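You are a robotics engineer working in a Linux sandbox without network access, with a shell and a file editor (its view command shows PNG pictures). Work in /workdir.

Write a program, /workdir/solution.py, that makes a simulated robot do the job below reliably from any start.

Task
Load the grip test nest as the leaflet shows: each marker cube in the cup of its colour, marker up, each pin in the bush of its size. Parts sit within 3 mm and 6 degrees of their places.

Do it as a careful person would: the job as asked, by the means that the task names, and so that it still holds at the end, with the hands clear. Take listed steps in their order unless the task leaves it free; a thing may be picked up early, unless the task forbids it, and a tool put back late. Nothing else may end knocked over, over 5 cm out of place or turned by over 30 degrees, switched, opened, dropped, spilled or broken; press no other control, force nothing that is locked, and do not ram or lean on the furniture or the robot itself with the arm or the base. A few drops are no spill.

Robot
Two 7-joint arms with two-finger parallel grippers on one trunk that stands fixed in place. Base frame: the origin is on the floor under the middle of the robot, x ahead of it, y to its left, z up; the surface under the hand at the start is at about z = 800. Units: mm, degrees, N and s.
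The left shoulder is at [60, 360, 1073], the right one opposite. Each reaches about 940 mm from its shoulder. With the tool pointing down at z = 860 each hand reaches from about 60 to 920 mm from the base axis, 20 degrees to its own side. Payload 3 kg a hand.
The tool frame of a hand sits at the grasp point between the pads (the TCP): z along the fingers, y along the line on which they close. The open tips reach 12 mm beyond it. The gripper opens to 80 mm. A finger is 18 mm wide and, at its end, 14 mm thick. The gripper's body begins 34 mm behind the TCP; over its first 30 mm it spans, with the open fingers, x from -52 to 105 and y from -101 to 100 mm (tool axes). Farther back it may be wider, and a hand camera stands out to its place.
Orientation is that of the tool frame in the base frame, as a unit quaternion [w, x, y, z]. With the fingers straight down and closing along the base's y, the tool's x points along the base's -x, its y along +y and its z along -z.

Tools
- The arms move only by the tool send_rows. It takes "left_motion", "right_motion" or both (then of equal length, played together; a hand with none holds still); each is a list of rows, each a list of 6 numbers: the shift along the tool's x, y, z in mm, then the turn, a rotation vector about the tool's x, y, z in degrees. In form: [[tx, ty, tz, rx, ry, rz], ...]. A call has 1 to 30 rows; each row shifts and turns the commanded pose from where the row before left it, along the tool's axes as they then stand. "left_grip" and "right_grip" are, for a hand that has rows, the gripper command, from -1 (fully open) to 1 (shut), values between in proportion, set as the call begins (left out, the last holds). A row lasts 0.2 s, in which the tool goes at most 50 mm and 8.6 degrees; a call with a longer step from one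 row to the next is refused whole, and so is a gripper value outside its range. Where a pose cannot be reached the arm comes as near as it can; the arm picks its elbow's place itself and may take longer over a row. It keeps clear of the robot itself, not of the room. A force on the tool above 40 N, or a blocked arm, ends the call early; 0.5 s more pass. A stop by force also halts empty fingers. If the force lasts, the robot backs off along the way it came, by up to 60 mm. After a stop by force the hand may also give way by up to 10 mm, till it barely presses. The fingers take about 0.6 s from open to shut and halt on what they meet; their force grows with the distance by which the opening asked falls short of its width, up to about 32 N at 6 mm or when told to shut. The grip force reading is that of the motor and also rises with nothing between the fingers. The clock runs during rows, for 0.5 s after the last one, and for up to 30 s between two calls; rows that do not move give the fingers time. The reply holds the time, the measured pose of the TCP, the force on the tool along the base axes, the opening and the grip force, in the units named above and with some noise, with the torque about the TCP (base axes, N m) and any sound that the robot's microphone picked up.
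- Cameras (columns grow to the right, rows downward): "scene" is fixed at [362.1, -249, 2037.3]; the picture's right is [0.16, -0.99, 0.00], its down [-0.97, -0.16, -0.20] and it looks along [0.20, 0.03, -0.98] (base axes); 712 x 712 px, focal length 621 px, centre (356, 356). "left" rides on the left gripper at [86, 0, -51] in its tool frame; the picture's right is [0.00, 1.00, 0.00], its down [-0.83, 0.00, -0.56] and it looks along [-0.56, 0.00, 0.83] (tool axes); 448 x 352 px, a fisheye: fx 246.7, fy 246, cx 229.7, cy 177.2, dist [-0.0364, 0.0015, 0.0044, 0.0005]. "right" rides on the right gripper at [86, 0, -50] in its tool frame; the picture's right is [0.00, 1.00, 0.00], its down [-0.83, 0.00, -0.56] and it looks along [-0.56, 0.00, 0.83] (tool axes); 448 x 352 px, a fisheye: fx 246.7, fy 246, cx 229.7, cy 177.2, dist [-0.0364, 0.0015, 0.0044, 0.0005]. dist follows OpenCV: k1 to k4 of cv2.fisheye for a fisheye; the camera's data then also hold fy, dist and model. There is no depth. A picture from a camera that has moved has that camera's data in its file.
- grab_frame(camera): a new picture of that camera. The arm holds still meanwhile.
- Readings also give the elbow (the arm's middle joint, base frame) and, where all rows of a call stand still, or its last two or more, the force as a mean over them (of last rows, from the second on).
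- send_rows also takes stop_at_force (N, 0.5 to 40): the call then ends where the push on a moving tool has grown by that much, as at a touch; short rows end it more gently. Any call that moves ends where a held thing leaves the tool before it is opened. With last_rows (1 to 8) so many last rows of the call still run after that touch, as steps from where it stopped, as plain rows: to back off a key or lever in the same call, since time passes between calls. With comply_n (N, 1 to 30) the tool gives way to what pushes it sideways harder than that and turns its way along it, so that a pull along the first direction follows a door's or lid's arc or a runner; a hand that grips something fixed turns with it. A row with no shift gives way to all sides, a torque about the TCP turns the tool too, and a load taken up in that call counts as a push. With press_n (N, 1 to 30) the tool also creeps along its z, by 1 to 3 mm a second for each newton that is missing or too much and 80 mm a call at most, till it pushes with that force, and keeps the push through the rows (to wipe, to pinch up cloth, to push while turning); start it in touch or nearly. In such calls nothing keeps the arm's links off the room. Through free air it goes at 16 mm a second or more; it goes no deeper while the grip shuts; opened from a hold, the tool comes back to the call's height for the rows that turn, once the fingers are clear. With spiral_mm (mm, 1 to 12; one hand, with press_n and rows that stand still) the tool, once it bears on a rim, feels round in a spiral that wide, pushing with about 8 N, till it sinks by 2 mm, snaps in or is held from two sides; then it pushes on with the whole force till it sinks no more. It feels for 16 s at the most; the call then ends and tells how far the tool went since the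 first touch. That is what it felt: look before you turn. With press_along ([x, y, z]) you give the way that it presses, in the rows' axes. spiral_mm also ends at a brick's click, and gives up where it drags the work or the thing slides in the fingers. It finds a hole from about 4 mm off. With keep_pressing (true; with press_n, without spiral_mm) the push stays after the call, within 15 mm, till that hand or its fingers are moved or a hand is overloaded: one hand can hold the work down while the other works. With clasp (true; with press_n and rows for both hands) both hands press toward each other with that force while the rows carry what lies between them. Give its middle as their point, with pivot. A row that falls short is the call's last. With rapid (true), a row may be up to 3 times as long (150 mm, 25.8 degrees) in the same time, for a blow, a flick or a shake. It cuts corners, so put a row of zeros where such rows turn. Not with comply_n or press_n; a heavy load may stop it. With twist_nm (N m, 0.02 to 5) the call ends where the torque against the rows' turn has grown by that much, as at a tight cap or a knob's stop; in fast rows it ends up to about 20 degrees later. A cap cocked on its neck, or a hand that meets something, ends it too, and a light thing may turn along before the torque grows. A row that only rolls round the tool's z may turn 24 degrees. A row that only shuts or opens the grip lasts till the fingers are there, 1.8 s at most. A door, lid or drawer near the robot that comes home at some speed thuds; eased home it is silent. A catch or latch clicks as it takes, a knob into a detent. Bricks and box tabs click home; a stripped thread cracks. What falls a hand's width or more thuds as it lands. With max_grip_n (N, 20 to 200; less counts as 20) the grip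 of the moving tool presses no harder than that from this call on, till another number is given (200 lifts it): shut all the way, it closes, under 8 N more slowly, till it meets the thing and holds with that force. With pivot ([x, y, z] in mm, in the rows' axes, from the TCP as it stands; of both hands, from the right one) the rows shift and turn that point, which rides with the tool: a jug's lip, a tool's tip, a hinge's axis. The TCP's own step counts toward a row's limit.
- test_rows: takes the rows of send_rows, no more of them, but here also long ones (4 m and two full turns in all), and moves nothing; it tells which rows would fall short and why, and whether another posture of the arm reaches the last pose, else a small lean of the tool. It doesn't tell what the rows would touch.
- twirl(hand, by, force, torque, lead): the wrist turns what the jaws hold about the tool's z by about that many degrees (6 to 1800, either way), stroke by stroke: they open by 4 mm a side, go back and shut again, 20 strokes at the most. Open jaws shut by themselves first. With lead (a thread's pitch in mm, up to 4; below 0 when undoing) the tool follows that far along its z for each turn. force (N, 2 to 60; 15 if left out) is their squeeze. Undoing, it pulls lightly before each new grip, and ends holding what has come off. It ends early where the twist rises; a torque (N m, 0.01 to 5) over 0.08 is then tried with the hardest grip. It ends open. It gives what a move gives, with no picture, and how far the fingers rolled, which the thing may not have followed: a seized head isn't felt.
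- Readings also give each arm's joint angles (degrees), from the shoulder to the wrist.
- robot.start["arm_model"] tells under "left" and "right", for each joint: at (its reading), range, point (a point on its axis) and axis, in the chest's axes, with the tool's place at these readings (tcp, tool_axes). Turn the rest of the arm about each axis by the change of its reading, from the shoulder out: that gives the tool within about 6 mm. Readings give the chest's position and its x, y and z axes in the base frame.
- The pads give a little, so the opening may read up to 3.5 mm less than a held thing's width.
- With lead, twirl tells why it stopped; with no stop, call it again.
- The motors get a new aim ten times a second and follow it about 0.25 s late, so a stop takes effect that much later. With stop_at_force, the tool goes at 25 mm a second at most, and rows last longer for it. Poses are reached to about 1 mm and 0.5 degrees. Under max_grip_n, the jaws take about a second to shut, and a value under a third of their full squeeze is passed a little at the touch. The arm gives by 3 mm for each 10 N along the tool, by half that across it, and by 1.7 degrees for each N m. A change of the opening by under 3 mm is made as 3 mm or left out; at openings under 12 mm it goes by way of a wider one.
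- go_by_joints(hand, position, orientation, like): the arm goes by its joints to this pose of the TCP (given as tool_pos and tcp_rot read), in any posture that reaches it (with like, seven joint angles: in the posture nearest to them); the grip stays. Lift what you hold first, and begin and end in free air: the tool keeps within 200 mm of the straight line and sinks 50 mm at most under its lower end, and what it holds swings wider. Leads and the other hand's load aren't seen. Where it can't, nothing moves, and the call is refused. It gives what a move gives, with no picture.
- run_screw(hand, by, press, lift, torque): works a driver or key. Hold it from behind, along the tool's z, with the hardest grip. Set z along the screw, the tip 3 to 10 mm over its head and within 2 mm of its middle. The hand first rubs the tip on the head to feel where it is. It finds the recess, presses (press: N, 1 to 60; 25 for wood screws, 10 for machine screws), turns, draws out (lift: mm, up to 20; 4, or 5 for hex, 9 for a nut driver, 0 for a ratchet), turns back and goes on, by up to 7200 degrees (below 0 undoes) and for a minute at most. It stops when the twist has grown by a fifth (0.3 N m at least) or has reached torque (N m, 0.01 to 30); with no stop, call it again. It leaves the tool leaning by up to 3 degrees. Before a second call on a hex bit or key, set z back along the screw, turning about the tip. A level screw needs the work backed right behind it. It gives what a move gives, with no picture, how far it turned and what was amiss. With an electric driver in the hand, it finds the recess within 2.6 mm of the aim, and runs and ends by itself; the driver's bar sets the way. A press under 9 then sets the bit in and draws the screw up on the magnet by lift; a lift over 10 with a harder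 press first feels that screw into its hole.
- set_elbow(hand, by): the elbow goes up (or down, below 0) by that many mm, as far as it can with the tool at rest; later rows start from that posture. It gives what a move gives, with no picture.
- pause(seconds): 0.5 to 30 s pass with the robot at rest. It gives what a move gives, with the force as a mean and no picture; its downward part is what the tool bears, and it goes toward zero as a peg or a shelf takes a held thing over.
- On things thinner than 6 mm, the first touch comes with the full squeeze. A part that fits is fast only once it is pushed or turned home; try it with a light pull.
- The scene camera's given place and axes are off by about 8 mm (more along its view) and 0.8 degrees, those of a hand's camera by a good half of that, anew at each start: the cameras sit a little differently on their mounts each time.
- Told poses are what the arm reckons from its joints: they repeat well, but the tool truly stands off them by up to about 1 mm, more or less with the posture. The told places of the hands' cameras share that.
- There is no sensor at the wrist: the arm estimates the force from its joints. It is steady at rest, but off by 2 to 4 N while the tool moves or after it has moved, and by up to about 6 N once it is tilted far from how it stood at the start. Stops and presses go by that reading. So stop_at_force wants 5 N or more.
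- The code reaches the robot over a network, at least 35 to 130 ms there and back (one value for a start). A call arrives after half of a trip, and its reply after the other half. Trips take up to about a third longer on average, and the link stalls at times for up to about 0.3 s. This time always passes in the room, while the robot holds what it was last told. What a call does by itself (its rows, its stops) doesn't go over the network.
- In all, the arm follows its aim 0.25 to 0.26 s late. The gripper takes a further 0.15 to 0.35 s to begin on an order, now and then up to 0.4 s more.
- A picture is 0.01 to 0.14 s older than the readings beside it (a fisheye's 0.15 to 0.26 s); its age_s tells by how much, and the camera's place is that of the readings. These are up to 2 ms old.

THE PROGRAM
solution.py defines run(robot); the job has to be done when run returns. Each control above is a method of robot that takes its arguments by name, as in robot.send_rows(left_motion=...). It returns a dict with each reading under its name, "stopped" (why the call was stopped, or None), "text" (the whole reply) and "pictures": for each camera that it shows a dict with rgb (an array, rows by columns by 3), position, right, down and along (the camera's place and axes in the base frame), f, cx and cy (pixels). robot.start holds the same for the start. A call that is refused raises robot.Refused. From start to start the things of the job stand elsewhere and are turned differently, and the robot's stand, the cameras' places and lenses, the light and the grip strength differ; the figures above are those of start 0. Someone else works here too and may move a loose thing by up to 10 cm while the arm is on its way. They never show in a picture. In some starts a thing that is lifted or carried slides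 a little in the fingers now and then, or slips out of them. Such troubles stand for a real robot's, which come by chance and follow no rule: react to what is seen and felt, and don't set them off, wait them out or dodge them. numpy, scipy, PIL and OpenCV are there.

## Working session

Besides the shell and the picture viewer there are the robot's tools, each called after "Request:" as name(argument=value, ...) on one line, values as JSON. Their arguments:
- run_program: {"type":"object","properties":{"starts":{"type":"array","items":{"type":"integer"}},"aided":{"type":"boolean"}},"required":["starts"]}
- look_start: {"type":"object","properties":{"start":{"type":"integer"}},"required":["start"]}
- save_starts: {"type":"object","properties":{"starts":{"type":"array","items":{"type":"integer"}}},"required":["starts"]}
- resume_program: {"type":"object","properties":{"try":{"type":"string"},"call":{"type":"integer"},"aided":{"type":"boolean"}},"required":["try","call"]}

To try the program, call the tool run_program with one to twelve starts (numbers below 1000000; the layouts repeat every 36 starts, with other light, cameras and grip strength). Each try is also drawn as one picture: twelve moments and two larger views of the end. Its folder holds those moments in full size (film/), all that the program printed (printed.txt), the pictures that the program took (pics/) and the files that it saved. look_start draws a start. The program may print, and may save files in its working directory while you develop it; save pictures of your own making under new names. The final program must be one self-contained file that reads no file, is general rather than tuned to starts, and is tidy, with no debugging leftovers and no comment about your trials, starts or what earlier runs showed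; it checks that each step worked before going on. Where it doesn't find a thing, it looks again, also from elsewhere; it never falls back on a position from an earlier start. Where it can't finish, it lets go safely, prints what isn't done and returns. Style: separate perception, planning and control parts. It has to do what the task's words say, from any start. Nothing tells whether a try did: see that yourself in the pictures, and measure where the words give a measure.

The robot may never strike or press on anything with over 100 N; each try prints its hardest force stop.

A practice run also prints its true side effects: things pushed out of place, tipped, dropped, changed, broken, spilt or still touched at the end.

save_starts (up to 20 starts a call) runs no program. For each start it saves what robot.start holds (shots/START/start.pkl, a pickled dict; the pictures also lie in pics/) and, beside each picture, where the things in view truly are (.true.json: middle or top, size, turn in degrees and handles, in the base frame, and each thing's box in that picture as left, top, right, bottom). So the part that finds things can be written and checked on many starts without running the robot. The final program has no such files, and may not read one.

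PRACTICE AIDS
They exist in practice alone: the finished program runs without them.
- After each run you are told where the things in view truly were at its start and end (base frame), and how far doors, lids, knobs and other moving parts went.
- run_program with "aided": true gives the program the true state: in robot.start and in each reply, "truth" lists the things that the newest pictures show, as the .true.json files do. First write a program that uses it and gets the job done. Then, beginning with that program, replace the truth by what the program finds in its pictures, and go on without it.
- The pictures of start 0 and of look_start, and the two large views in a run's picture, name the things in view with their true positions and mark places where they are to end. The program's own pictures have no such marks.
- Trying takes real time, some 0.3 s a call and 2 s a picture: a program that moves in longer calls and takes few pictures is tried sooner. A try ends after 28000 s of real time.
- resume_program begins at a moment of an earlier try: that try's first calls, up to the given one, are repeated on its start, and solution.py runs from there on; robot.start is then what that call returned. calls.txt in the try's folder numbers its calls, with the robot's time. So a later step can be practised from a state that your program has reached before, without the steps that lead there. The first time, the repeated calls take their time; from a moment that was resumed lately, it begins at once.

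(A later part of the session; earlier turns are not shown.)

```bash
cd /workdir && cat src/f_plan.py
```

```text
# ======================================================================================
# Planning
# ======================================================================================

HANDS = ("right", "left")
SHOULDERS = {"right": np.array([60.0, -360.0, 1073.0]), "left": np.array([60.0, 360.0, 1073.0])}
PARKED = pose((260.0, -260.0, 47.0), tool_rotation(-30.0))  # the right hand, from its shoulder
PARKED_JOINTS = np.array([-18.0, -37.0, -23.0, 144.0, -14.0, 72.0, -2.0])
MIRROR = np.diag([1.0, -1.0, 1.0, 1.0])  # the left arm is the mirror image of the right
UPPER_ARM, FOREARM, HAND = np.array([[82.5, 0, 316.0], [-82.5, 0, 384.0], [-88.0, 0, 207.0]])
STRAIGHT_ELBOW = 26.76
# The forearm's end, with the plate at its side, as balls round the middle of the wrist.
FOREARM_BALLS, BALL_RADIUS = pose([(0, 0, 0), (0, 75, 0), (0, 55, -100), (0, 10, -200)]), 57.0
WRIST_RANGES = np.array([[-164.0, 164.0], [-33.0, 179.0], [-209.0, 119.0]])
FINGER_GAP, NARROW_GAP = 6.0, 2.5  # between a part and each open finger
CRAMPED_PITCHES = (0, -10, 10, -20, 20, -30, 30, 45)
EASY_REACH = 550.0  # level distance from the shoulder
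LOOSE_HEIGHT, FURNITURE_HEIGHT = 80.0, 270.0  # of the tallest things on the bench
HOVER = 9.0  # of a held part over the rim of its seat, or over the bench, for the last look
SLIDE = 25.0  # how far a part can sink between the pads and still be held
BLIND_COST, REGRASP_COST, FLIP_COST, CRAMPED_COST = 5.0, 10.0, 15.0, 25.0


def mirrored(hand, poses):
    return MIRROR @ poses @ MIRROR if hand == "left" else poses


def parking(hand, swing=0.0):
    """The tool pose and the joint angles of an arm at rest, swung inward by so many degrees."""
    tool = pose(SHOULDERS["right"], turn(Z, swing)) @ PARKED
    return mirrored(hand, tool), PARKED_JOINTS + swing * np.eye(7)[0]


def parked_arms(swing):
    """The room that both arms take up at rest, the right one swung inward."""
    arm = gripper(80.0).grown(35.0) + FOREARM_AT_REST
    return arm.placed(parking("left")[0]) + arm.placed(parking("right", swing)[0])


def swing_out_of_sight(eye):
    """The swing of the right arm that leaves an eye the better view of the bench."""
    bench = level_grid((660.0, -70.0), 400.0, 40.0, TABLE_Z).reshape(-1, 3)
    outer, inner = (parked_arms(swing).hide(bench, eye).mean() for swing in (0.0, 90.0))
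    return 90.0 if inner < outer - 0.1 else 0.0


def posture(hand, tools):
    """For each tool pose, the easiest posture with the elbow up.

    Returns the degrees of room to its nearest limit (below 0 out of reach), and the angles of
    its last two joints.
    """
    tools = mirrored(hand, tools)
    q7 = np.arange(WRIST_RANGES[2, 0] + 4, WRIST_RANGES[2, 1], 5.0)
    flange = rot(tools)[:, None] @ turn(Z, -q7)
    reach = pos(tools)[:, None] - flange @ HAND - SHOULDERS["right"]
    a, b = np.linalg.norm(UPPER_ARM), np.linalg.norm(FOREARM)
    stretch = (np.sum(reach ** 2, -1) - a * a - b * b) / (2 * a * b)
    bend = np.degrees(np.arccos(np.clip(stretch, -1, 1)))
    q4 = STRAIGHT_ELBOW + bend
    from_elbow = turn(Y, -q4) @ UPPER_ARM + FOREARM
    from_flange = np.einsum("nkij,nki->nkj", flange, reach)
    cosine = from_elbow[..., 2] / np.hypot(from_flange[..., 0], from_flange[..., 2])
    spread = np.multiply.outer((1, -1), np.arccos(np.clip(cosine, -1, 1)))
    q6 = wrap(np.degrees(spread - np.arctan2(from_flange[..., 0], from_flange[..., 2])))
    turned = (turn(Y, q6) @ from_flange[..., None])[..., 0]
    q5 = wrap(bearing(from_elbow) - bearing(turned))
    elbow = flange @ turn(Y, -q6) @ turn(Z, -q5) @ turn(Y, -q4) @ UPPER_ARM
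    swivel = angle_between(unit(np.cross(reach, elbow)), unit(np.cross(reach, Z)))
    limits = [bend - 10.0, 174.0 - q4, 65.0 - swivel, np.where(np.abs(cosine) < 1, 180.0, -1.0)]
    for angle, (low, high) in zip((q5, q6, q7), WRIST_RANGES):
        limits += [angle - low, high - angle]
    room = functools.reduce(np.minimum, limits)
    ease = np.concatenate(np.minimum(room, 20.0) - 0.05 * swivel, axis=1)
    branch, angle = np.divmod(ease.argmax(1), len(q7))
    best = branch, np.arange(len(tools)), angle
    return room[best], q6[best], q7[angle]


def forearm_gap(hand, tools, q6, q7, obstacles):
    """For each tool pose, how far the forearm's end is from the obstacles.

    The straighter the wrist, the farther the forearm may swing round the hand in a small move.
    """
    tools = mirrored(hand, tools)
    swings = np.array([[-600.0], [0.0], [600.0]]) / np.maximum(np.abs(q6), 7.0)
    flange = rot(tools) @ turn(Z, swings - q7)
    forearm = pose(pos(tools) - flange @ HAND, flange @ turn(Y, -q6))
    balls = pos(mirrored(hand, forearm[:, :, None] @ FOREARM_BALLS))
    gaps = obstacles.distance(balls.reshape(-1, 3)).reshape(balls.shape[:-1])
    return gaps.min((0, 2)) - BALL_RADIUS


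def strain(hand, tools, body, obstacles, gap=5.0):
    """A cost for how near each tool pose is to the arm's limits and to things; inf if too near."""
    cost = np.full(len(tools), np.inf)
    wrists = pos(tools) - HAND[2] * rot(tools)[..., 2]
    near = np.linalg.norm(wrists - SHOULDERS[hand], axis=1) < 810
    if near.any():
        room, q6, q7 = posture(hand, tools[near])
        forearm = forearm_gap(hand, tools[near], q6, q7, obstacles)
        shortfalls = np.maximum([(20 - room) / 6, (25 - q6) / 12, (40 - forearm) / 12], 0)
        effort = np.sum(shortfalls ** 2, axis=0) + np.abs(q7) / 150
        cost[near] = np.where((room > 3) & (forearm > 12), effort, np.inf)
    usable = np.isfinite(cost)
    if usable.any():
        clear = body.clearance(tools[usable], obstacles, 2 * gap) / gap
        crowding = 8 * np.maximum(1 - clear, 0) + (2 - clear) / 2
        cost[usable] += np.where(clear > 0.15, crowding, np.inf)
    return cost


# A pose that was tried, and the cost of trying one like it again: that of a hand at a step that
# failed, or (with no hand) one in which the part has already been laid down.
Trial = namedtuple("Trial", "hand pose blame")


def distrust(trials, hand, poses):
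    cost = np.zeros(len(poses))
    for trial in trials:
        trace = np.einsum("nij,ij->n", rot(poses), rot(trial.pose))
        alike = trace > 1 + 2 * np.cos(np.radians(24.0))
        near = np.linalg.norm(pos(poses) - pos(trial.pose), axis=1) < 30.0
        cost += trial.blame * (trial.hand == hand) * alike * near
    return cost


def cheapest(costs, extra):
    """The index and the total of the cheapest option; extra(indices) adds the costly part."""
    order = np.argsort(costs)[:np.isfinite(costs).sum()]
    best, total = None, np.inf
    for start in range(0, len(order), 200):
        batch = order[start:start + 200]
        if costs[batch[0]] >= total:
            break
        totals = costs[batch] + extra(batch)
        if totals.min() < total:
            best, total = batch[totals.argmin()], totals.min()
    return best, total


def lean(tools):
    return angle_between(rot(tools)[..., 2], -Z)


def drawn_back(tools, distance):
    """Tool poses moved by that much, as nearly up as the open fingers slide off a part."""
    closing = rot(tools)[..., 1]
    return shifted(tools, distance * unit(Z - closing[..., 2:] * closing))


def open_for(part, grip):
    return part.width(grip) + 2 * FINGER_GAP


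# A family of grasps: closing directions, points for the TCP with their costs, pitches, and the
# gap between the part and each open finger.
Holds = namedtuple("Holds", "closings points pitches gap")


def sideways(directions):
    """Those of the directions along which the fingers can close: the ones that are not steep."""
    return np.array([direction for direction in directions if abs(direction[2]) < 0.81])


def spread_points(centre, way, shifts, lifts, lift_cost):
    return [(centre + shift * way + lift * Z, abs(shift) / 30 + lift_cost * lift)
            for shift, lift in itertools.product(shifts, lifts)]


def usual_holds(part):
    centre, axes = pos(part.pose), rot(part.pose).T
    if isinstance(part, Cube):
        points = [(centre + lift * Z, cost) for lift, cost in ((11, 0.0), (14, 3.0), (5, 0.5))]
        pitches = (0, -10, 10, -20, 20, -28, -33, 30, 40, 45, 50, 55, 60)
        return [Holds(np.r_[sideways(axes), -sideways(axes)], points, pitches, FINGER_GAP)]
    axis = axes[2] * np.copysign(1.0, axes[2, 2])
    side = unit(np.cross(axis, Z)) if axis[2] < 0.99 else axes[0]
    if axis[2] > 0.8:
        points = [(centre + 14.0 * axis, 0.0), (centre + 20.0 * axis, 2.0)]
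        closings = turn(axis, np.arange(0, 360, 15)) @ side
        return [Holds(closings, points, (0, -12, -22, -32, 15, 30), FINGER_GAP)]
    points = spread_points(centre, axis, (0, -14, 14), (0, 4, 6, 8, 10), 0.2)
    return [Holds([side, -side], points, (0, -12, -22, -26, -30, 15, 30), FINGER_GAP)]


def cramped_holds(part):
    """Shallow, slanted and narrow grasps, for a part that lies close to other things."""
    centre, axes, pitches = pos(part.pose), rot(part.pose).T, CRAMPED_PITCHES
    if isinstance(part, Cube):
        families = []
        for closing in sideways(axes):
            level = unit(np.cross(closing, Z))
            points = spread_points(centre, level, (0, -8, 8, -16, 16), (11, 17, 22), 0.1)
            closings = turn(level, [0, -9, 9, 180, 171, 189]) @ closing
            families.append(Holds(closings, points, pitches, NARROW_GAP))
        return families
    axis = axes[2] * np.copysign(1.0, axes[2, 2])
    side = unit(np.cross(axis, Z)) if axis[2] < 0.99 else axes[0]
    if axis[2] > 0.8:
        points = [(centre + along * axis, along / 10) for along in (14, 24, 32)]
        return [Holds(turn(axis, np.arange(0, 360, 10)) @ side, points, pitches, NARROW_GAP)]
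    rolls = np.add.outer([0, 180], [0, -7, 7, -15, 15, -25, 25]).ravel()
    along = spread_points(centre, axis, (0, -14, 14, -28, 28), (0, 4, 7, 10), 0.2)
    across = spread_points(centre, side, np.array([0, -0.5, 0.5, -1, 1]) * (part.radius + 3),
                           (0, 4, 7, 10, part.radius + 5), 0.2)
    return [Holds(turn(axis, rolls) @ side, along, pitches, NARROW_GAP),
            *(Holds([axis, -axis], across, pitches, gap) for gap in (FINGER_GAP, NARROW_GAP))]


def skewed_holds(part):
    """Grasps at a slant to a lying pin, which the closing fingers turn square to them."""
    centre, axis = pos(part.pose), rot(part.pose)[:, 2]
    if isinstance(part, Cube) or abs(axis[2]) > 0.3:
        return []
    points = spread_points(centre, axis, (0, -9, 9, -18, 18), (4, 7, 10), 0.2)
    families = []
    for skew in (12.0, 24.0, 36.0, 48.0):
        closings = turn(Z, [skew, -skew, 180 + skew, 180 - skew]) @ unit(np.cross(axis, Z))
        span = (part.radius + 9.5 * np.sin(np.radians(skew))) / np.cos(np.radians(skew))
        slanted = [(point, cost + skew / 6) for point, cost in points]
        families.append(Holds(closings, slanted, CRAMPED_PITCHES, span - part.radius + NARROW_GAP))
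    return families


def grasps(holds):
    """The tool poses of a family of grasps, with a cost for each."""
    tools, costs = [], []
    for closing, pitch in itertools.product(holds.closings, holds.pitches):
        down = unit(closing[2] * closing - Z)
        axes = np.c_[np.cross(closing, down), closing, down] @ turn(Y, pitch)
        for_tipping = (pitch >= 40 or pitch <= -28) and holds.gap == FINGER_GAP
        shorts = (0.0, 9.0) if for_tipping else (0.0,)
        for (point, cost), short in itertools.product(holds.points, shorts):
            tools.append(pose(point - short * unit(axes[:, 2] * (1, 1, 0)), axes))
            costs.append(cost + short / 6)
    tools = np.array(tools)
    return tools, costs + lean(tools) / 15


def seat_options(world, part, grips):
    """Poses of the part in its seat: the grip's index, the pose and a cost for each."""
    seats = world.nest.seat(part)[None]
    if isinstance(part, Pin):
        ends = np.array([np.eye(3), turn(X, 180)])[:, None]
        seats = seats @ pose(rotation=turn(Z, np.arange(0, 360, 15)) @ ends).reshape(-1, 4, 4)
    index, which = np.divmod(np.arange(len(grips) * len(seats)), len(seats))
    tools = seats[which] @ inverse(grips)[index]
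    costs = np.where(lean(tools) < (40 if isinstance(part, Pin) else 68), lean(tools) / 30, np.inf)
    depth, usable = world.nest.depth(part), np.isfinite(costs)
    mouth = pos(seats[0]) + (depth - part.HALF + 1.0) * Z
    eyes = pos(tools[usable] @ CAMERA) + (depth + HOVER) * Z
    loaded = Boxes.join(other.solid.placed(other.pose) for other in world.contents(world.nest))
    costs[usable] += BLIND_COST * loaded.hide(eyes, mouth)
    return index, seats[which], costs


def free_spots(world, part, hand, origin):
    """A few bare places on the bench within easy reach of both this hand and the right one."""
    grid = level_grid((600.0, -100.0), 500.0, 20.0, TABLE_Z + 5.0).reshape(-1, 3)
    bare = np.minimum(world.solids(part).distance(grid), world.inland(grid) - 20.0)
    cost = np.where(bare > 45.0, np.maximum(120.0 - bare, 0.0) / 25, np.inf)
    cost += np.maximum(230.0 - world.inland(grid), 0.0) / 30  # a part that falls may roll far
    for side in {hand, "right"}:
        radius = np.linalg.norm((grid - SHOULDERS[side])[:, :2], axis=1)
        cost += np.abs(radius - np.clip(radius, 500.0, 680.0)) / 25
    for end in (origin, pos(world.nest.seat(part))):
        cost += np.linalg.norm(grid - end, axis=1) / 300
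    spots = []
    while len(spots) < 3 and np.isfinite(cost.min()):
        spots.append((grid[cost.argmin()] - 5.0 * Z, cost.min()))
        cost[np.linalg.norm(grid - grid[cost.argmin()], axis=1) < 90.0] = np.inf
    return [(spot, value - spots[0][1]) for spot, value in spots]


def rest_cost(world, part, places, spot):
    """How much work is left once the part rests at a spot on the bench in these poses."""
    axis = rot(places)[:, :, 2]
    flips = 1 - np.round(axis[:, 2] if isinstance(part, Cube) else np.abs(axis[:, 2]))
    # A part is turned upright by a slanted grasp from the side that is to come up.
    sides = np.arange(0, 360, 10)
    slanted = pose(spot + 30.0 * Z, tool_rotation(sides + 180.0, -30.0))
    by_side = np.minimum(strain("right", slanted, gripper(50.0), world.obstacles(part)), 9.0)
    if isinstance(part, Pin):
        by_side = np.minimum(by_side, np.roll(by_side, len(sides) // 2))
    awkward = (flips == 1) * np.interp(bearing(axis), sides, by_side, period=360)
    if isinstance(part, Cube):
        awkward += (flips == 0) * np.abs(wrap(yaw_of(places) - yaw_of(world.nest.seat(part)))) / 90
    return REGRASP_COST + FLIP_COST * flips + awkward


def rest_options(world, part, grips, spots):
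    """Poses of the part on the bare bench: the grip's index, the pose and a cost for each."""
    indices, places, tilts = [], [], []
    for index, grip in enumerate(grips):
        if isinstance(part, Cube):
            stances = [(axis, part.HALF) for axis in rot(grip).T]
        elif part.by_its_ends(grip):
            stances = [(Z, part.radius)]
        else:
            axis = rot(grip)[:, 2]
            stances = [(axis, part.HALF), (unit(np.cross(axis, Y)), part.radius)]
        for axis, height in stances:
            up = axis * -np.sign(axis[2])
            tilt = angle_between(up, -Z)
            if tilt < 69:
                tools = turn(Z, np.arange(0, 360, 20)) @ TOOL_DOWN @ turn_onto(up, -Z)
                places.append(pose(height * Z, tools @ rot(grip)))
                indices += [index] * len(tools)
                tilts += [tilt] * len(tools)
    places = np.reshape(places, (-1, 4, 4))
    costs = [cost + np.divide(tilts, 30) + rest_cost(world, part, places, spot)
             for spot, cost in spots]
    places = np.reshape([shifted(places, spot) for spot, _ in spots], (-1, 4, 4))
    return np.array(indices * len(spots), int), places, np.ravel(costs)


# Where a held part goes next: which grip it takes, the part's pose, whether that is its seat.
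Placing = namedtuple("Placing", "index target seated cost")
# How a part is picked up: the hand, the part's pose in the tool's axes, the fingers' opening.
Transfer = namedtuple("Transfer", "hand grip opening cost")


def plan_place(world, part, hand, grips, costs, origin, trials, to_seat=True):
    """The best place for the part in any of these grips: its seat, or else a rest on the bench."""
    body = gripper(open_for(part, grips[0])) + fingers(part.width(grips[0]))
    obstacles = world.obstacles(part)
    best = Placing(None, None, False, np.inf)
    for seated in (True, False) if to_seat else (False,):
        if seated:
            index, places, extra = seat_options(world, part, grips)
        elif best.cost > costs.min() + REGRASP_COST:
            spots = free_spots(world, part, hand, origin)
            index, places, extra = rest_options(world, part, grips, spots)
            extra += distrust(trials, None, places)
        else:
            break
        tools = places @ inverse(grips)[index]
        choice, total = cheapest(costs[index] + extra + distrust(trials, hand, tools),
                                 lambda batch: strain(hand, tools[batch], body, obstacles))
        if total < best.cost:
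            best = Placing(index[choice], places[choice], seated, total)
    return best if np.isfinite(best.cost) else None


def transfers(world, part, families, trials, to_seat):
    """For each family of grasps and each hand, the best next carry, where there is one."""
    obstacles = world.obstacles(part)
    for holds in families:
        tools, own_costs = grasps(holds)
        grips = inverse(tools) @ part.pose
        opening = part.width(grips[0]) + 2 * holds.gap
        body = gripper(opening)
        for hand in HANDS:
            costs = own_costs + strain(hand, tools, body, obstacles) + distrust(trials, hand, tools)
            usable = np.argsort(costs)[:min(np.isfinite(costs).sum(), 400)]
            for distance in (15.0, 40.0):
                on_the_way = drawn_back(tools[usable], distance)
                usable = usable[body.clearance(on_the_way, obstacles, 1.0) > 0]
            if len(usable):
                held = np.array([clamped(part, grip) for grip in grips[usable]])
                place = plan_place(world, part, hand, held, costs[usable], pos(part.pose),
                                   trials, to_seat)
                if place:
                    yield Transfer(hand, grips[usable[place.index]], opening, place.cost)


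def plan_transfer(world, part, trials=(), to_seat=True):
    """The best next carry for a part at rest; None if no hand can take it."""
    plans = []
    for rank, holds in enumerate((usual_holds, cramped_holds, skewed_holds)):
        if not any(plan.cost < rank * CRAMPED_COST + REGRASP_COST for plan in plans):
            plans += [plan._replace(cost=plan.cost + rank * CRAMPED_COST)
                      for plan in transfers(world, part, holds(part), trials, to_seat)]
    return min(plans, key=lambda plan: plan.cost, default=None)


def in_the_way(world, part):
    """The fewest of the parts loaded last that have to leave the nest for a hand to get at one."""
    trial = copy.deepcopy(world)
    stuck, loaded = trial.parts[world.parts.index(part)], world.contents(world.nest)[::-1]
    for count, other in enumerate(trial.contents(trial.nest)[::-1], 1):
        trial.forget(other)
        if plan_transfer(trial, stuck, to_seat=False):
            return loaded[:count]
    return []


def plan_view(world, hand, target, heading, distance):
    """A tool pose that shows the target, from about that many degrees off the arm's direction."""
    offset, pitch, farther = (grid.ravel() for grid in np.meshgrid(
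        np.arange(-90, 91, 15), (0, -12, -24, 15), (0, 50, 100, 170, 250)))
    axes = tool_rotation(bearing(target - SHOULDERS[hand]) + heading + offset, pitch)
    eyes = target - (distance + farther)[:, None] * (axes @ rot(CAMERA)[:, 2])
    tools = pose(eyes - axes @ pos(CAMERA), axes)
    body, obstacles = gripper(80.0), world.obstacles()
    choice, _ = cheapest(np.abs(offset) / 15 + np.abs(pitch) / 12 + farther / 50,
                         lambda batch: strain(hand, tools[batch], body, obstacles, gap=40.0))
    return None if choice is None else tools[choice]


def plan_path(hand, start, last_joint, goal, body, obstacles, margin, bend, other_way):
    """Poses from start to goal, or to above it, that clear the obstacles and suit the wrist.

    With bend from 0 to 1 the middle of the way is drawn toward easy reach.  With other_way the
    hand turns against the sense that the arm's model suggests.
    """
    first, last = tool_angles(rot(start)), tool_angles(rot(goal))
    swing = wrap(bearing(pos(goal) - SHOULDERS[hand]) - bearing(pos(start) - SHOULDERS[hand]))
    swing -= (1 if hand == "right" else -1) * (posture(hand, goal[None])[2][0] - last_joint)
    last[0] = first[0] + swing + wrap(last[0] - first[0] - swing)
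    if other_way:
        last[0] -= np.copysign(360.0, last[0] - first[0])
    steps = max(apart(start, goal)[0] / 18.0, np.linalg.norm(last - first) / 4.0)
    count = int(steps + 40 * bend) + 2
    points = np.linspace(pos(start), pos(goal), count)
    outward = (points - SHOULDERS[hand]) * (1, 1, 0)
    pull = bend * np.sin(np.linspace(0.0, np.pi, count))[:, None]
    points += pull * (EASY_REACH * unit(outward) - outward)
    path = pose(points, tool_rotation(*np.linspace(first, last, count).T))
    close = np.ones(count, bool)
    while close.any():
        close[close] = body.clearance(path[close], obstacles, margin) < margin
        path[close, 2, 3] += 6.0
    heights = path[:, 2, 3]
    heights = np.minimum(np.maximum.accumulate(heights), np.maximum.accumulate(heights[::-1])[::-1])
    path[:, 2, 3] = (heights - 12.0 * np.abs(np.subtract.outer(range(count), range(count)))).max(1)
    return path


def keep_out(world, carried):
    """Room in which a thing may stand that is not known, or has been moved since the last look."""
    if world.bench.pose is None:
        return TABLE.placed(pose(FURNITURE_HEIGHT * Z))
    if not carried or any(part.pose is None for part in world.parts if part is not carried):
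        return TABLE.placed(pose(LOOSE_HEIGHT * Z))
    x, y, _ = np.add(Nest.PLATE, 90.0)
    height = LOOSE_HEIGHT if world.nest.filled else 54.0
    return Boxes.span((-x, x), (-y, y), (0, height), world.nest.pose)


def rows_along(poses, step, turn_step=7.5):
    """Rows for send_rows that follow the poses, speeding up and slowing down at the ends."""
    turns = Rotation.from_matrix(rot(poses))
    spans = np.maximum(np.linalg.norm(np.diff(pos(poses), axis=0), axis=1) / step,
                       np.degrees((turns[:-1].inv() * turns[1:]).magnitude()) / turn_step)
    marks = np.r_[0.0, np.cumsum(spans + 1e-6)]
    count = int(marks[-1] + 2.7)
    paces = np.minimum(np.minimum(np.arange(count), np.arange(count)[::-1]) / 3 + 0.45, 1.0)
    stops = np.minimum(np.r_[0.0, np.cumsum(paces)] / paces.sum() * marks[-1], marks[-1])
    track = pose(np.transpose([np.interp(stops, marks, axis) for axis in pos(poses).T]),
                 Slerp(marks, turns)(stops).as_matrix())
    steps = inverse(track[:-1]) @ track[1:]
    return np.c_[pos(steps), to_rotvec(rot(steps))].tolist()
```

```bash
cd /workdir && ./build.sh final && awk 'length>100' core.py | wc -l && cat src/b_shapes.py
```

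```text
0
# ======================================================================================
# The things: their solid shapes, and the edges that they show to a camera.
# ======================================================================================

TABLE_Z = 800.0
ORDER = ("blue", "yellow", "red", "green", "orange", "copper", "steel", "brass")
HUES = {"blue": (-126, 25), "yellow": (45, 10), "red": (3, 9), "green": (129, 25),
        "orange": (20, 8), "copper": (21, 10), "brass": (40, 10)}  # middle and spread
HUE_AXES = np.array([[1.0, -0.5, -0.5], [0.0, 0.866, -0.866]])
MARKERS = {"blue": "11011 01110 01010 01011 11100", "yellow": "11100 00101 10110 01001 11011",
           "red": "10110 01101 11001 00111 10010", "green": "01101 10011 00110 11100 01011",
           "orange": "00111 11010 01001 10101 01110"}
BENCH_MARKER = "011100 001000 100100 000001 010010 111011"
PIN_RADII = {"copper": 10.5, "steel": 6.5, "brass": 8.5}

BRIGHTER = np.ones(3) / 3.0
EITHER_WAY = np.zeros(3)

# Samples of edges: where they are, their direction, a direction into their inner side and how
# the colour changes toward that side (EITHER_WAY where that depends on light and background).
Edges = namedtuple("Edges", "points along inward contrast")


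def edges(points, along, inward, contrast):
    return Edges(*np.broadcast_arrays(points, along, inward, contrast))


def join_edges(groups):
    return Edges(*(np.concatenate(field) for field in zip(*groups)))


def place_edges(group, frame):
    return Edges(transform(frame, group.points), group.along @ rot(frame).T,
                 group.inward @ rot(frame).T, group.contrast)


def pick_edges(group, keep):
    return Edges(*(field[keep] for field in group))


def line(middle, along, half, inward, contrast, count=7):
    steps = np.linspace(-half, half, count)[:, None]
    return edges(middle + steps * along, along, inward, contrast)


def circle(centre, radius, contrast, count=20):
    """A level circle, whose inner side is toward its centre."""
    outward = turn(Z, np.arange(count) * 360.0 / count) @ X
    return edges(centre + radius * outward, np.cross(Z, outward), -outward, contrast)


def tint(name):
    """The change of colour from grey toward a thing's own."""
    if name not in HUES:
        return EITHER_WAY
    return unit(turn(Z, HUES[name][0])[:2, 0] @ HUE_AXES)


def box_edges(half, eye, outline, crease, count=7):
    """The outline and the creases of a box round the origin."""
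    groups = []
    for u, v, along in ((X, Y, Z), (X, Z, Y), (Y, Z, X)):
        for a, b in itertools.product((u, -u), (v, -v)):
            middle = (a + b) * half
            facing = np.array([a, b]) @ unit(eye - middle)
            if facing.max() > 0.12 and np.abs(facing).min() > 0.03:
                inward = -b if facing[0] > facing[1] else -a
                contrast = crease if facing.min() > 0 else outline
                groups.append(line(middle, along, 0.8 * half @ along, inward, contrast, count))
    return join_edges(groups)


class Marker:
    """A square black and white pattern in the plane z = 0, with a black frame on white."""

    def __init__(self, rows, side):
        self.bits = np.array([[int(c) for c in row] for row in rows.split()], np.uint8)
        self.side = side
        cells = np.pad(np.pad(self.bits, 1), 1, constant_values=1).astype(float)
        step, mid = side / (len(cells) - 2), (len(cells) - 1) / 2
        groups = []
        for (di, dj), across, along in (((0, 1), X, Y), ((1, 0), -Y, X)):
            for (i, j), change in np.ndenumerate(np.diff(cells, axis=dj)):
                if change:
                    middle = step * np.array([j + dj / 2 - mid, mid - i - di / 2, 0.0])
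                    groups.append(edges(middle[None], along, across * change, BRIGHTER))
        self.pattern = join_edges(groups)
        rows, columns = np.indices(cells.shape).reshape(2, -1)
        self.centres = step * np.c_[columns - mid, mid - rows, 0 * rows]
        self.white = cells.ravel() > 0
        self.corners = side / 2 * np.array([[-1, 1, 0], [1, 1, 0], [1, -1, 0], [-1, -1, 0]])


class Thing:
    """Something on the bench: its pose (None while not known) and the thing that holds it."""

    solid = Boxes()
    convex, round = True, False

    def __init__(self, name):
        self.name, self.pose, self.holder = name, None, None
        self.store = None  # the holder in which it belongs before the job
        self.whereabouts = None  # the point at which it was last seen or felt
        self.filled = set()  # the names of the parts that it holds

    def edges(self, eye):
        """The edges that face an eye; both in the thing's own axes."""
        raise NotImplementedError


class Die(Thing):
    """The coloured body of a cube, whichever way its marker faces."""

    HALF = 19.0
    solid = Boxes(np.eye(4), [HALF] * 3)

    def width(self, grip):
        return 2 * self.HALF

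    def edges(self, eye):
        return box_edges(np.full(3, self.HALF - 0.35), eye, tint(self.name), EITHER_WAY, 9)


class Cube(Die):
    """A die with its marker on the face toward +z."""

    def __init__(self, name):
        super().__init__(name)
        self.marker = Marker(MARKERS[name], 28.0)

    def misfit(self, place, wanted):
        """How far, in mm and degrees, the cube at one pose is from another."""
        return apart(place, wanted)

    def drop(self, place):
        """How far its lowest point lies below its middle."""
        return self.HALF * np.abs(rot(place)[2]).sum()

    def edges(self, eye):
        body = super().edges(eye)
        if unit(eye - self.HALF * Z)[2] < 0.2:
            return pick_edges(body, body.contrast.any(1))
        body = pick_edges(body, body.contrast.any(1) & (body.points[:, 2] < self.HALF - 1))
        return join_edges([body, place_edges(self.marker.pattern, pose(self.HALF * Z))])


class Pin(Thing):
    """A metal cylinder along z whose ends are alike."""

    HALF = 30.0
    CHAMFER = 0.8
    round = True

    def __init__(self, name):
        super().__init__(name)
        self.radius = PIN_RADII[name]
        self.solid = Boxes.column(self.radius, (-self.HALF, self.HALF))

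    @staticmethod
    def by_its_ends(grip):
        return abs(grip[1, 2]) > 0.8

    def width(self, grip):
        """Its size between the pads, given its pose in the tool's axes."""
        return 2 * (self.HALF if self.by_its_ends(grip) else self.radius)

    def misfit(self, place, wanted):
        """How far, in mm and degrees, the pin at one pose is from another."""
        angle = angle_between(rot(place)[:, 2], rot(wanted)[:, 2])
        return np.linalg.norm(pos(place) - pos(wanted)), min(angle, 180.0 - angle)

    def drop(self, place):
        """How far its lowest point lies below its middle."""
        return self.HALF * abs(place[2, 2]) + self.radius * np.hypot(*place[:2, 2])

    def edges(self, eye):
        groups, colour = [], tint(self.name)
        off_axis = np.hypot(*eye[:2])
        if off_axis > 2 * self.radius:
            spread = np.degrees(np.arccos(self.radius / off_axis))
            for outward in turn(Z, [spread, -spread]) @ (eye * (1, 1, 0) / off_axis):
                groups.append(line(self.radius * outward, Z, self.HALF - 3, -outward, colour, 19))
        inset = self.CHAMFER / 2
        for end in (Z, -Z):
            rim = circle(end * (self.HALF - inset), self.radius - inset, colour)
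            sight = unit(eye - rim.points)
            wall, cap = -np.sum(sight * rim.inward, 1), sight @ end
            far_side = pick_edges(rim, (wall < -0.1) & (cap > 0.1))
            near_side = pick_edges(rim, (wall > 0.1) & (cap < -0.05))
            crease = pick_edges(rim, (wall > 0.1) & (cap > 0.35))
            groups += [far_side, edges(near_side.points, near_side.along, -end, colour),
                       edges(*crease[:3], EITHER_WAY)]
        return join_edges(groups)


class Nest(Thing):
    """The plate with its cups and bushes; the origin is on the table under its middle."""

    PLATE = (98.0, 125.0, 8.0)
    CUPS = {"blue": (0.0, -25.5, 842.0, 45.0), "yellow": (-61.0, 35.5, 826.0, 30.0),
            "red": (61.0, 35.5, 826.0, 0.0), "green": (-61.0, -86.5, 812.0, 15.0),
            "orange": (61.0, -86.5, 812.0, -30.0)}
    CUP_INNER, CUP_OUTER, CUP_DEPTH = 20.25, 23.6, 12.0
    BUSHES = {"copper": (-60.0, 102.45), "steel": (0.0, 102.45), "brass": (60.0, 102.45)}
    BUSH_PLAY, BUSH_WALL, BUSH_TOP, BUSH_FLOOR = 0.35, 4.4, 29.4, 8.0
    convex = False

    def __init__(self):
        super().__init__("nest")
        x, y, top = self.PLATE
        inner, outer = self.CUP_INNER, self.CUP_OUTER
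        solids = [Boxes.span((-x, x), (-y, y), (0, top))]
        for name in self.CUPS:
            floor = self.cup(name)
            solids.append(Boxes.span((-outer, outer), (-outer, outer), (-pos(floor)[2], 0), floor))
            solids += [Boxes.span((inner, outer), (-outer, outer), (0, self.CUP_DEPTH),
                                  floor @ flat(0, 0, 0, a)) for a in (0, 90, 180, 270)]
        for name, place in self.BUSHES.items():
            solids.append(Boxes.column(self.bore(name) + self.BUSH_WALL, (0, self.BUSH_TOP),
                                       flat(*place, 0)))
        self.solid = Boxes.join(solids)

    def cup(self, name):
        x, y, floor, yaw = self.CUPS[name]
        return flat(x, y, floor - TABLE_Z, yaw)

    def bore(self, name):
        return PIN_RADII[name] + self.BUSH_PLAY

    def slot(self, part):
        """Where a part belongs, in the nest's axes."""
        if part.name in self.CUPS:
            return self.cup(part.name) @ pose(part.HALF * Z)
        return flat(*self.BUSHES[part.name], self.BUSH_FLOOR + part.HALF)

    def seat(self, part):
        return self.pose @ self.slot(part)

    def depth(self, part):
        """How deep a part sits in its seat."""
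        return self.CUP_DEPTH if part.name in self.CUPS else self.BUSH_TOP - self.BUSH_FLOOR

    def edges(self, eye):
        groups = []
        for name, quarter in itertools.product(self.CUPS, (0, 90, 180, 270)):
            frame = self.cup(name) @ flat(0, 0, 0, quarter)
            groups.append(place_edges(self.wall_edges(name, transform(inverse(frame), eye)), frame))
        for name, place in self.BUSHES.items():
            top = np.array([*place, self.BUSH_TOP])
            outer = circle(top, self.bore(name) + self.BUSH_WALL, -BRIGHTER)
            wall = -np.sum(unit(eye - outer.points) * outer.inward, 1)
            groups += [pick_edges(outer, wall < -0.03),
                       edges(*pick_edges(outer, wall > 0.15)[:3], BRIGHTER)]
            if name not in self.filled:
                groups.append(circle(top, self.bore(name), -BRIGHTER))
        return join_edges(groups)

    def wall_edges(self, name, eye):
        """Where the colour of the cup wall at +x ends, on its outer and its inner side."""
        groups, top = [], self.CUP_DEPTH * Z
        for x, outward in ((self.CUP_OUTER, X), (self.CUP_INNER, -X)):
            if (eye - x * X) @ outward > 0:
                groups.append(line(x * X, Y, 15.0, Z - outward, tint(name)))
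            else:
                groups.append(line(x * X + top, Y, 15.0, -outward, tint(name)))
        return join_edges(groups[:1] if name in self.filled else groups)


class PinBlock(Thing):
    """The block in which the pins are stored; the origin is on the table under its middle."""

    HALVES = np.array([65.0, 25.0, 15.0])
    HOLES = {"copper": 42.0, "steel": 0.0, "brass": -42.0}
    FLOOR, HOLE_PLAY = 6.0, 0.55
    solid = Boxes(pose(HALVES[2] * Z), HALVES)

    def __init__(self):
        super().__init__("pin block")

    def slot(self, pin):
        """A pin in its hole, in the block's axes."""
        return flat(self.HOLES[pin.name], 0, self.FLOOR + pin.HALF)

    def edges(self, eye):
        middle = self.HALVES[2] * Z
        body = box_edges(self.HALVES - 0.3, eye - middle, EITHER_WAY, EITHER_WAY, 12)
        holes = [circle(2 * middle + x * X, PIN_RADII[name] + self.HOLE_PLAY, -BRIGHTER)
                 for name, x in self.HOLES.items() if name not in self.filled]
        return join_edges([place_edges(body, pose(middle)), *holes])


class Rack(Thing):
    """The tray with six pockets for cubes; the origin is on the table under its middle."""

    HALVES = np.array([110.0, 77.0, 11.0])
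    PITCH, POCKET, FLOOR = 66.0, 22.0, 8.0
    POCKETS = {"yellow": (-66.0, 33.0), "orange": (0.0, 33.0),
               "red": (-66.0, -33.0), "green": (0.0, -33.0)}
    convex = False

    def __init__(self):
        super().__init__("rack")
        (x, y, _), top, rib = self.HALVES, 2 * self.HALVES[2], self.PITCH / 2 - self.POCKET
        solids = [Boxes.span((-x, x), (-y, y), (0, self.FLOOR))]
        solids += [Boxes.span((-x, x), (v - rib, v + rib), (0, top)) for v in (-66, 0, 66)]
        solids += [Boxes.span((u - rib, u + rib), (-y, y), (0, top)) for u in (-99, -33, 33, 99)]
        self.solid = Boxes.join(solids)

    def slot(self, cube):
        """A cube in its pocket, in the rack's axes."""
        return flat(*self.POCKETS[cube.name], self.FLOOR + cube.HALF)

    def edges(self, eye):
        middle = self.HALVES[2] * Z
        groups = [place_edges(box_edges(self.HALVES, eye - middle, EITHER_WAY, EITHER_WAY, 12),
                              pose(middle))]
        for u, v, out in itertools.product((-66, 0, 66), (-33, 33), (X, Y, -X, -Y)):
            rim = np.array([u, v, 2 * self.HALVES[2]]) + self.POCKET * out
            groups.append(line(rim, np.cross(Z, out), 14.0, out, BRIGHTER, 4))
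        return join_edges(groups)


class Group(Thing):
    """A holder with its contents, which hide some of its edges and may add their own."""

    convex = False

    def __init__(self, holder, contents, with_edges):
        super().__init__(holder.name)
        members = [(holder, np.eye(4)), *contents]
        self.shown = members if with_edges else members[:1]
        self.solid = Boxes.join(thing.solid.placed(place) for thing, place in members)

    def edges(self, eye):
        return join_edges(place_edges(thing.edges(transform(inverse(place), eye)), place)
                          for thing, place in self.shown)


class Bench(Thing):
    """The bench and its furniture, in the axes of the large marker in its corner."""

    TOP = Boxes.span((-1193, 56), (-630, 255), (-30, 0))
    SIDE_STAND = Boxes.span((56, 400), (-240, 320), (-30, 0))
    marker = Marker(BENCH_MARKER, 82.0)
    MARGIN = 12.0  # by which the outlines below may be too wide
    solid = Boxes.join([
        Boxes.span((-484, -54), (0, 40), (0, 300), pose((0, 23, 0), turn(X, -28))),  # leaflet
        Boxes.span((-13, 13), (-75, 75), (0, 17), flat(-506, 97, 0, -6.5)),  # pen
        Boxes.span((-842, -570), (-6, 150), (0, 50)),  # console
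        Boxes.span((-835, -580), (20, 120), (0, 80)),  # its controls
        Boxes.span((-842, -570), (110, 160), (0, 125)),  # its display
        Boxes.span((-65, 65), (-50, 50), (0, 15), flat(-891, -277, 0, 4)),  # chequered board
        Boxes.span((-1186, -1006), (-348, -118), (0, 18)),  # scale
        Boxes.span((-1065, -1017), (-343, -295), (0, 26)),  # its button
        Boxes.span((-1156, -1052), (-80, -4), (0, 32)),  # sponge
        Boxes.span((-1166, -1071), (15, 105), (0, 260)),  # spray bottle
        Boxes.span((-1186, -936), (175, 255), (0, 115))])  # socket

    def __init__(self):
        super().__init__("bench")

    def edges(self, eye):
        return self.marker.pattern


TABLE = Boxes.span((0, 1600), (-1600, 1600), (TABLE_Z - 300, TABLE_Z))

# The hand, in the tool's axes.
PALM = Boxes.span((-25, 25), (-103, 103), (-56, -34))
WRIST = Boxes.join([Boxes.span((-32, 32), (-107, 107), (-155, -56)),
                    Boxes.span((-53, -28), (-19, 19), (-86, -43)),
                    Boxes.span((-47, 47), (-47, 47), (-270, -100))])
WRIST_SWEEP = Boxes.column(165.0, (-240, -175))  # where the forearm's end may be, in any posture
BETWEEN_FINGERS = Boxes.span((-25, 25), (-25, 25), (-40, -4))
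FOREARM_AT_REST = Boxes.span((-160, 560), (-130, 130), (-400, -140))
CAMERA = pose((86.0, 0.0, -51.0), turn(Y, -34.0))
CAMERA_BODY = (Boxes.span((-14, 14), (-14, 14), (-26, 1), CAMERA)
               + Boxes.span((30, 90), (-8, 8), (-105, -62)))


def gripper(opening):
    return Boxes.join([PALM, WRIST, CAMERA_BODY, fingers(opening)])


def fingers(opening):
    steps = ((9.5, (0, 15), (-10, 12)), (10, (7, 21), (-18, -10)), (11, (9, 27), (-35, -18)))
    return Boxes.join(Boxes.span((-x, x), side * (opening / 2 + np.array(ys)), zs)
                      for side in (1, -1) for x, ys, zs in steps)
```

Request:
run_program(starts=[115,116,117])

```text
start 115: the program ran to its end; ended at 454 s after 252 calls; force stops 0; side effects: none; picture: runs/027_start115/film.png
truly, at the start (base frame, mm): grip test nest middle [710.0, -293.0, 827.0], turned -100.0 degrees; blue marker cube middle [757.0, -745.0, 819.0], turned -93.0 degrees; green marker cube middle [647.0, 46.0, 827.0], turned -98.0 degrees; orange marker cube middle [712.0, 36.0, 827.0], turned -98.0 degrees; red marker cube middle [657.0, 111.0, 827.0], turned -99.0 degrees; yellow marker cube middle [722.0, 101.0, 827.0], turned -99.0 degrees; copper pin middle [710.0, 253.0, 836.0], turned -120.0 degrees; steel pin middle [731.0, 289.0, 836.0], turned -120.0 degrees; brass pin middle [752.0, 326.0, 836.0], turned -120.0 degrees; chequered calibration board middle [605.0, 285.0, 807.0], turned -86.0 degrees; parts scale tare button middle [564.0, 435.0, 819.0], slid to -0.0 (shut 0.0, open 2.0); pin block middle [731.0, 289.0, 815.0], turned -120.0 degrees; blank sheet middle [692.0, -278.0, 800.0], its own corners [[543.0, -173.0, 800.0], [543.0, -383.0, 800.0], [840.0, -383.0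, 800.0], [840.0, -173.0, 800.0]], 100% lying open; parts scale middle [650.0, 490.0, 809.0], turned -90.0 degrees; cube rack middle [680.0, 41.0, 811.0], turned -98.0 degrees
truly, at the end (base frame, mm): grip test nest middle [708.0, -293.0, 827.0], turned -98.0 degrees; blue marker cube middle [682.0, -289.0, 861.0], turned -53.0 degrees; green marker cube middle [630.0, -220.0, 831.0], turned -83.0 degrees; orange marker cube middle [613.0, -340.0, 831.0], turned -128.0 degrees; red marker cube middle [733.0, -358.0, 845.0], turned -98.0 degrees; yellow marker cube middle [751.0, -238.0, 845.0], turned -68.0 degrees; copper pin middle [818.0, -249.0, 838.0], turned -70.0 degrees; steel pin middle [809.0, -308.0, 838.0], turned 157.0 degrees; brass pin middle [801.0, -367.0, 838.0], turned 143.0 degrees; parts scale tare button middle [564.0, 435.0, 819.0], slid to -0.0 (shut 0.0, open 2.0)
truly, parts that move: parts scale tare button slides from 0 (shut) to 2 (open) mm: -0 at the start, -0 to -0 on the way, -0 at the end; console power switch turns from -12 (shut) to 12 (open) degrees: 12 at the start, 12 to 12 on the way, 12 at the end; clear button slides from 0 (shut) to 3 (open) mm: -0 at the start, -0 to -0 on the way, -0 at the end; scan button slides from 0 (shut) to 3 (open) mm: -0 at the start, -0 to -0 on the way, -0 at the end; red stop button slides from 0 (shut) to 8 (open) mm: 0 at the start, 0 to 0 on the way, 0 at the end; calibrate button slides from 0 (shut) to 3 (open) mm: -0 at the start, -0 to -0 on the way, -0 at the end; camera dial turns from -45 (shut) to 45 (open) degrees: -45 at the start, -45 to -45 on the way, -45 at the end
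All parts are in the nest.

start 116: the program ran to its end; ended at 577 s after 333 calls; force stops 0; side effects: none; picture: runs/027_start116/film.png
truly, at the start (base frame, mm): grip test nest middle [715.0, -213.0, 827.0], turned -92.0 degrees; blue marker cube middle [757.0, -695.0, 819.0], turned -93.0 degrees; green marker cube middle [679.0, 113.0, 827.0], turned -108.0 degrees; orange marker cube middle [742.0, 93.0, 827.0], turned -108.0 degrees; red marker cube middle [699.0, 176.0, 827.0], turned -109.0 degrees; yellow marker cube middle [762.0, 156.0, 827.0], turned -109.0 degrees; copper pin middle [853.0, 328.0, 836.0], turned -83.0 degrees; steel pin middle [848.0, 370.0, 836.0], turned -83.0 degrees; brass pin middle [843.0, 411.0, 836.0], turned -83.0 degrees; chequered calibration board middle [605.0, 335.0, 807.0], turned -86.0 degrees; blank sheet middle [692.0, -228.0, 800.0], its own corners [[543.0, -123.0, 800.0], [543.0, -333.0, 800.0], [840.0, -333.0, 800.0], [840.0, -123.0, 800.0]], 100% lying open; parts scale tare button middle [564.0, 485.0, 819.0], slid to -0.0 (shut 0.0, open 2.0); cube rack middle [710.0, 103.0, 811.0], turned -108.0 degrees; parts scale middle [650.0, 540.0, 809.0], turned -90.0 degrees; pin block middle [848.0, 370.0, 815.0], turned -83.0 degrees
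truly, at the end (base frame, mm): grip test nest middle [714.0, -212.0, 827.0], turned -92.0 degrees; blue marker cube middle [689.0, -211.0, 861.0], turned -47.0 degrees; green marker cube middle [629.0, -149.0, 831.0], turned -76.0 degrees; orange marker cube middle [626.0, -270.0, 831.0], turned -122.0 degrees; red marker cube middle [747.0, -274.0, 845.0], turned -91.0 degrees; yellow marker cube middle [751.0, -151.0, 845.0], turned -62.0 degrees; copper pin middle [818.0, -155.0, 838.0], turned -152.0 degrees; steel pin middle [816.0, -214.0, 838.0], turned -107.0 degrees; brass pin middle [814.0, -275.0, 838.0], turned -167.0 degrees
truly, parts that move: parts scale tare button slides from 0 (shut) to 2 (open) mm: -0 at the start, -0 to -0 on the way, -0 at the end; clamp wheel turns from 0 (shut) to 360 (open) degrees: 350 at the start, 350 to 350 on the way, 350 at the end; console power switch turns from -12 (shut) to 12 (open) degrees: 12 at the start, 12 to 12 on the way, 12 at the end; clear button slides from 0 (shut) to 3 (open) mm: -0 at the start, -0 to -0 on the way, -0 at the end; calibrate button slides from 0 (shut) to 3 (open) mm: -0 at the start, -0 to -0 on the way, -0 at the end; scan button slides from 0 (shut) to 3 (open) mm: -0 at the start, -0 to -0 on the way, -0 at the end; red stop button slides from 0 (shut) to 8 (open) mm: 0 at the start, 0 to 0 on the way, 0 at the end; camera dial turns from -45 (shut) to 45 (open) degrees: -45 at the start, -45 to -45 on the way, -45 at the end
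All parts are in the nest.

start 117: the program ran to its end; ended at 508 s after 284 calls; force stops 0; side effects: none; picture: runs/027_start117/film.png
truly, at the start (base frame, mm): grip test nest middle [607.0, -242.0, 827.0], turned -116.0 degrees; blue marker cube middle [707.0, -745.0, 819.0], turned -93.0 degrees; green marker cube middle [675.0, 89.0, 827.0], turned -96.0 degrees; orange marker cube middle [741.0, 82.0, 827.0], turned -96.0 degrees; red marker cube middle [683.0, 154.0, 827.0], turned -97.0 degrees; yellow marker cube middle [748.0, 147.0, 827.0], turned -97.0 degrees; copper pin middle [714.0, 266.0, 836.0], turned -74.0 degrees; steel pin middle [703.0, 307.0, 836.0], turned -74.0 degrees; brass pin middle [691.0, 347.0, 836.0], turned -74.0 degrees; blank sheet middle [642.0, -278.0, 800.0], its own corners [[493.0, -173.0, 800.0], [493.0, -383.0, 800.0], [790.0, -383.0, 800.0], [790.0, -173.0, 800.0]], 100% lying open; chequered calibration board middle [555.0, 285.0, 807.0], turned -86.0 degrees; parts scale tare button middle [514.0, 435.0, 819.0], slid to -0.0 (shut 0.0, open 2.0); pin block middle [703.0, 307.0, 815.0], turned -74.0 degrees; cube rack middle [708.0, 85.0, 811.0], turned -96.0 degrees; parts scale middle [600.0, 490.0, 809.0], turned -90.0 degrees; console power switch middle [882.0, 10.0, 853.0], turned to 12.0 degrees (shut -12.0, open 12.0)
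truly, at the end (base frame, mm): grip test nest middle [606.0, -241.0, 827.0], turned -116.0 degrees; blue marker cube middle [583.0, -230.0, 861.0], turned -71.0 degrees; green marker cube middle [554.0, -148.0, 831.0], turned -101.0 degrees; orange marker cube middle [502.0, -258.0, 831.0], turned -145.0 degrees; red marker cube middle [611.0, -311.0, 845.0], turned -116.0 degrees; yellow marker cube middle [664.0, -202.0, 845.0], turned -86.0 degrees; copper pin middle [724.0, -231.0, 838.0], turned -115.0 degrees; steel pin middle [698.0, -286.0, 839.0], turned -116.0 degrees; brass pin middle [671.0, -340.0, 839.0], turned -150.0 degrees; parts scale tare button middle [514.0, 435.0, 819.0], slid to -0.0 (shut 0.0, open 2.0); parts scale middle [600.0, 490.0, 809.0], turned -90.0 degrees
truly, parts that move: parts scale tare button slides from 0 (shut) to 2 (open) mm: -0 at the start, -0 to -0 on the way, -0 at the end; console power switch turns from -12 (shut) to 12 (open) degrees: 12 at the start, 12 to 12 on the way, 12 at the end; red stop button slides from 0 (shut) to 8 (open) mm: 0 at the start, 0 to 0 on the way, 0 at the end; scan button slides from 0 (shut) to 3 (open) mm: -0 at the start, -0 to -0 on the way, -0 at the end; calibrate button slides from 0 (shut) to 3 (open) mm: -0 at the start, -0 to -0 on the way, -0 at the end; clear button slides from 0 (shut) to 3 (open) mm: -0 at the start, -0 to -0 on the way, -0 at the end; clamp wheel turns from 0 (shut) to 360 (open) degrees: 350 at the start, 350 to 350 on the way, 350 at the end; camera dial turns from -45 (shut) to 45 (open) degrees: -45 at the start, -45 to -45 on the way, -45 at the end
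blue: it slipped out of the fingers
All parts are in the nest.
```

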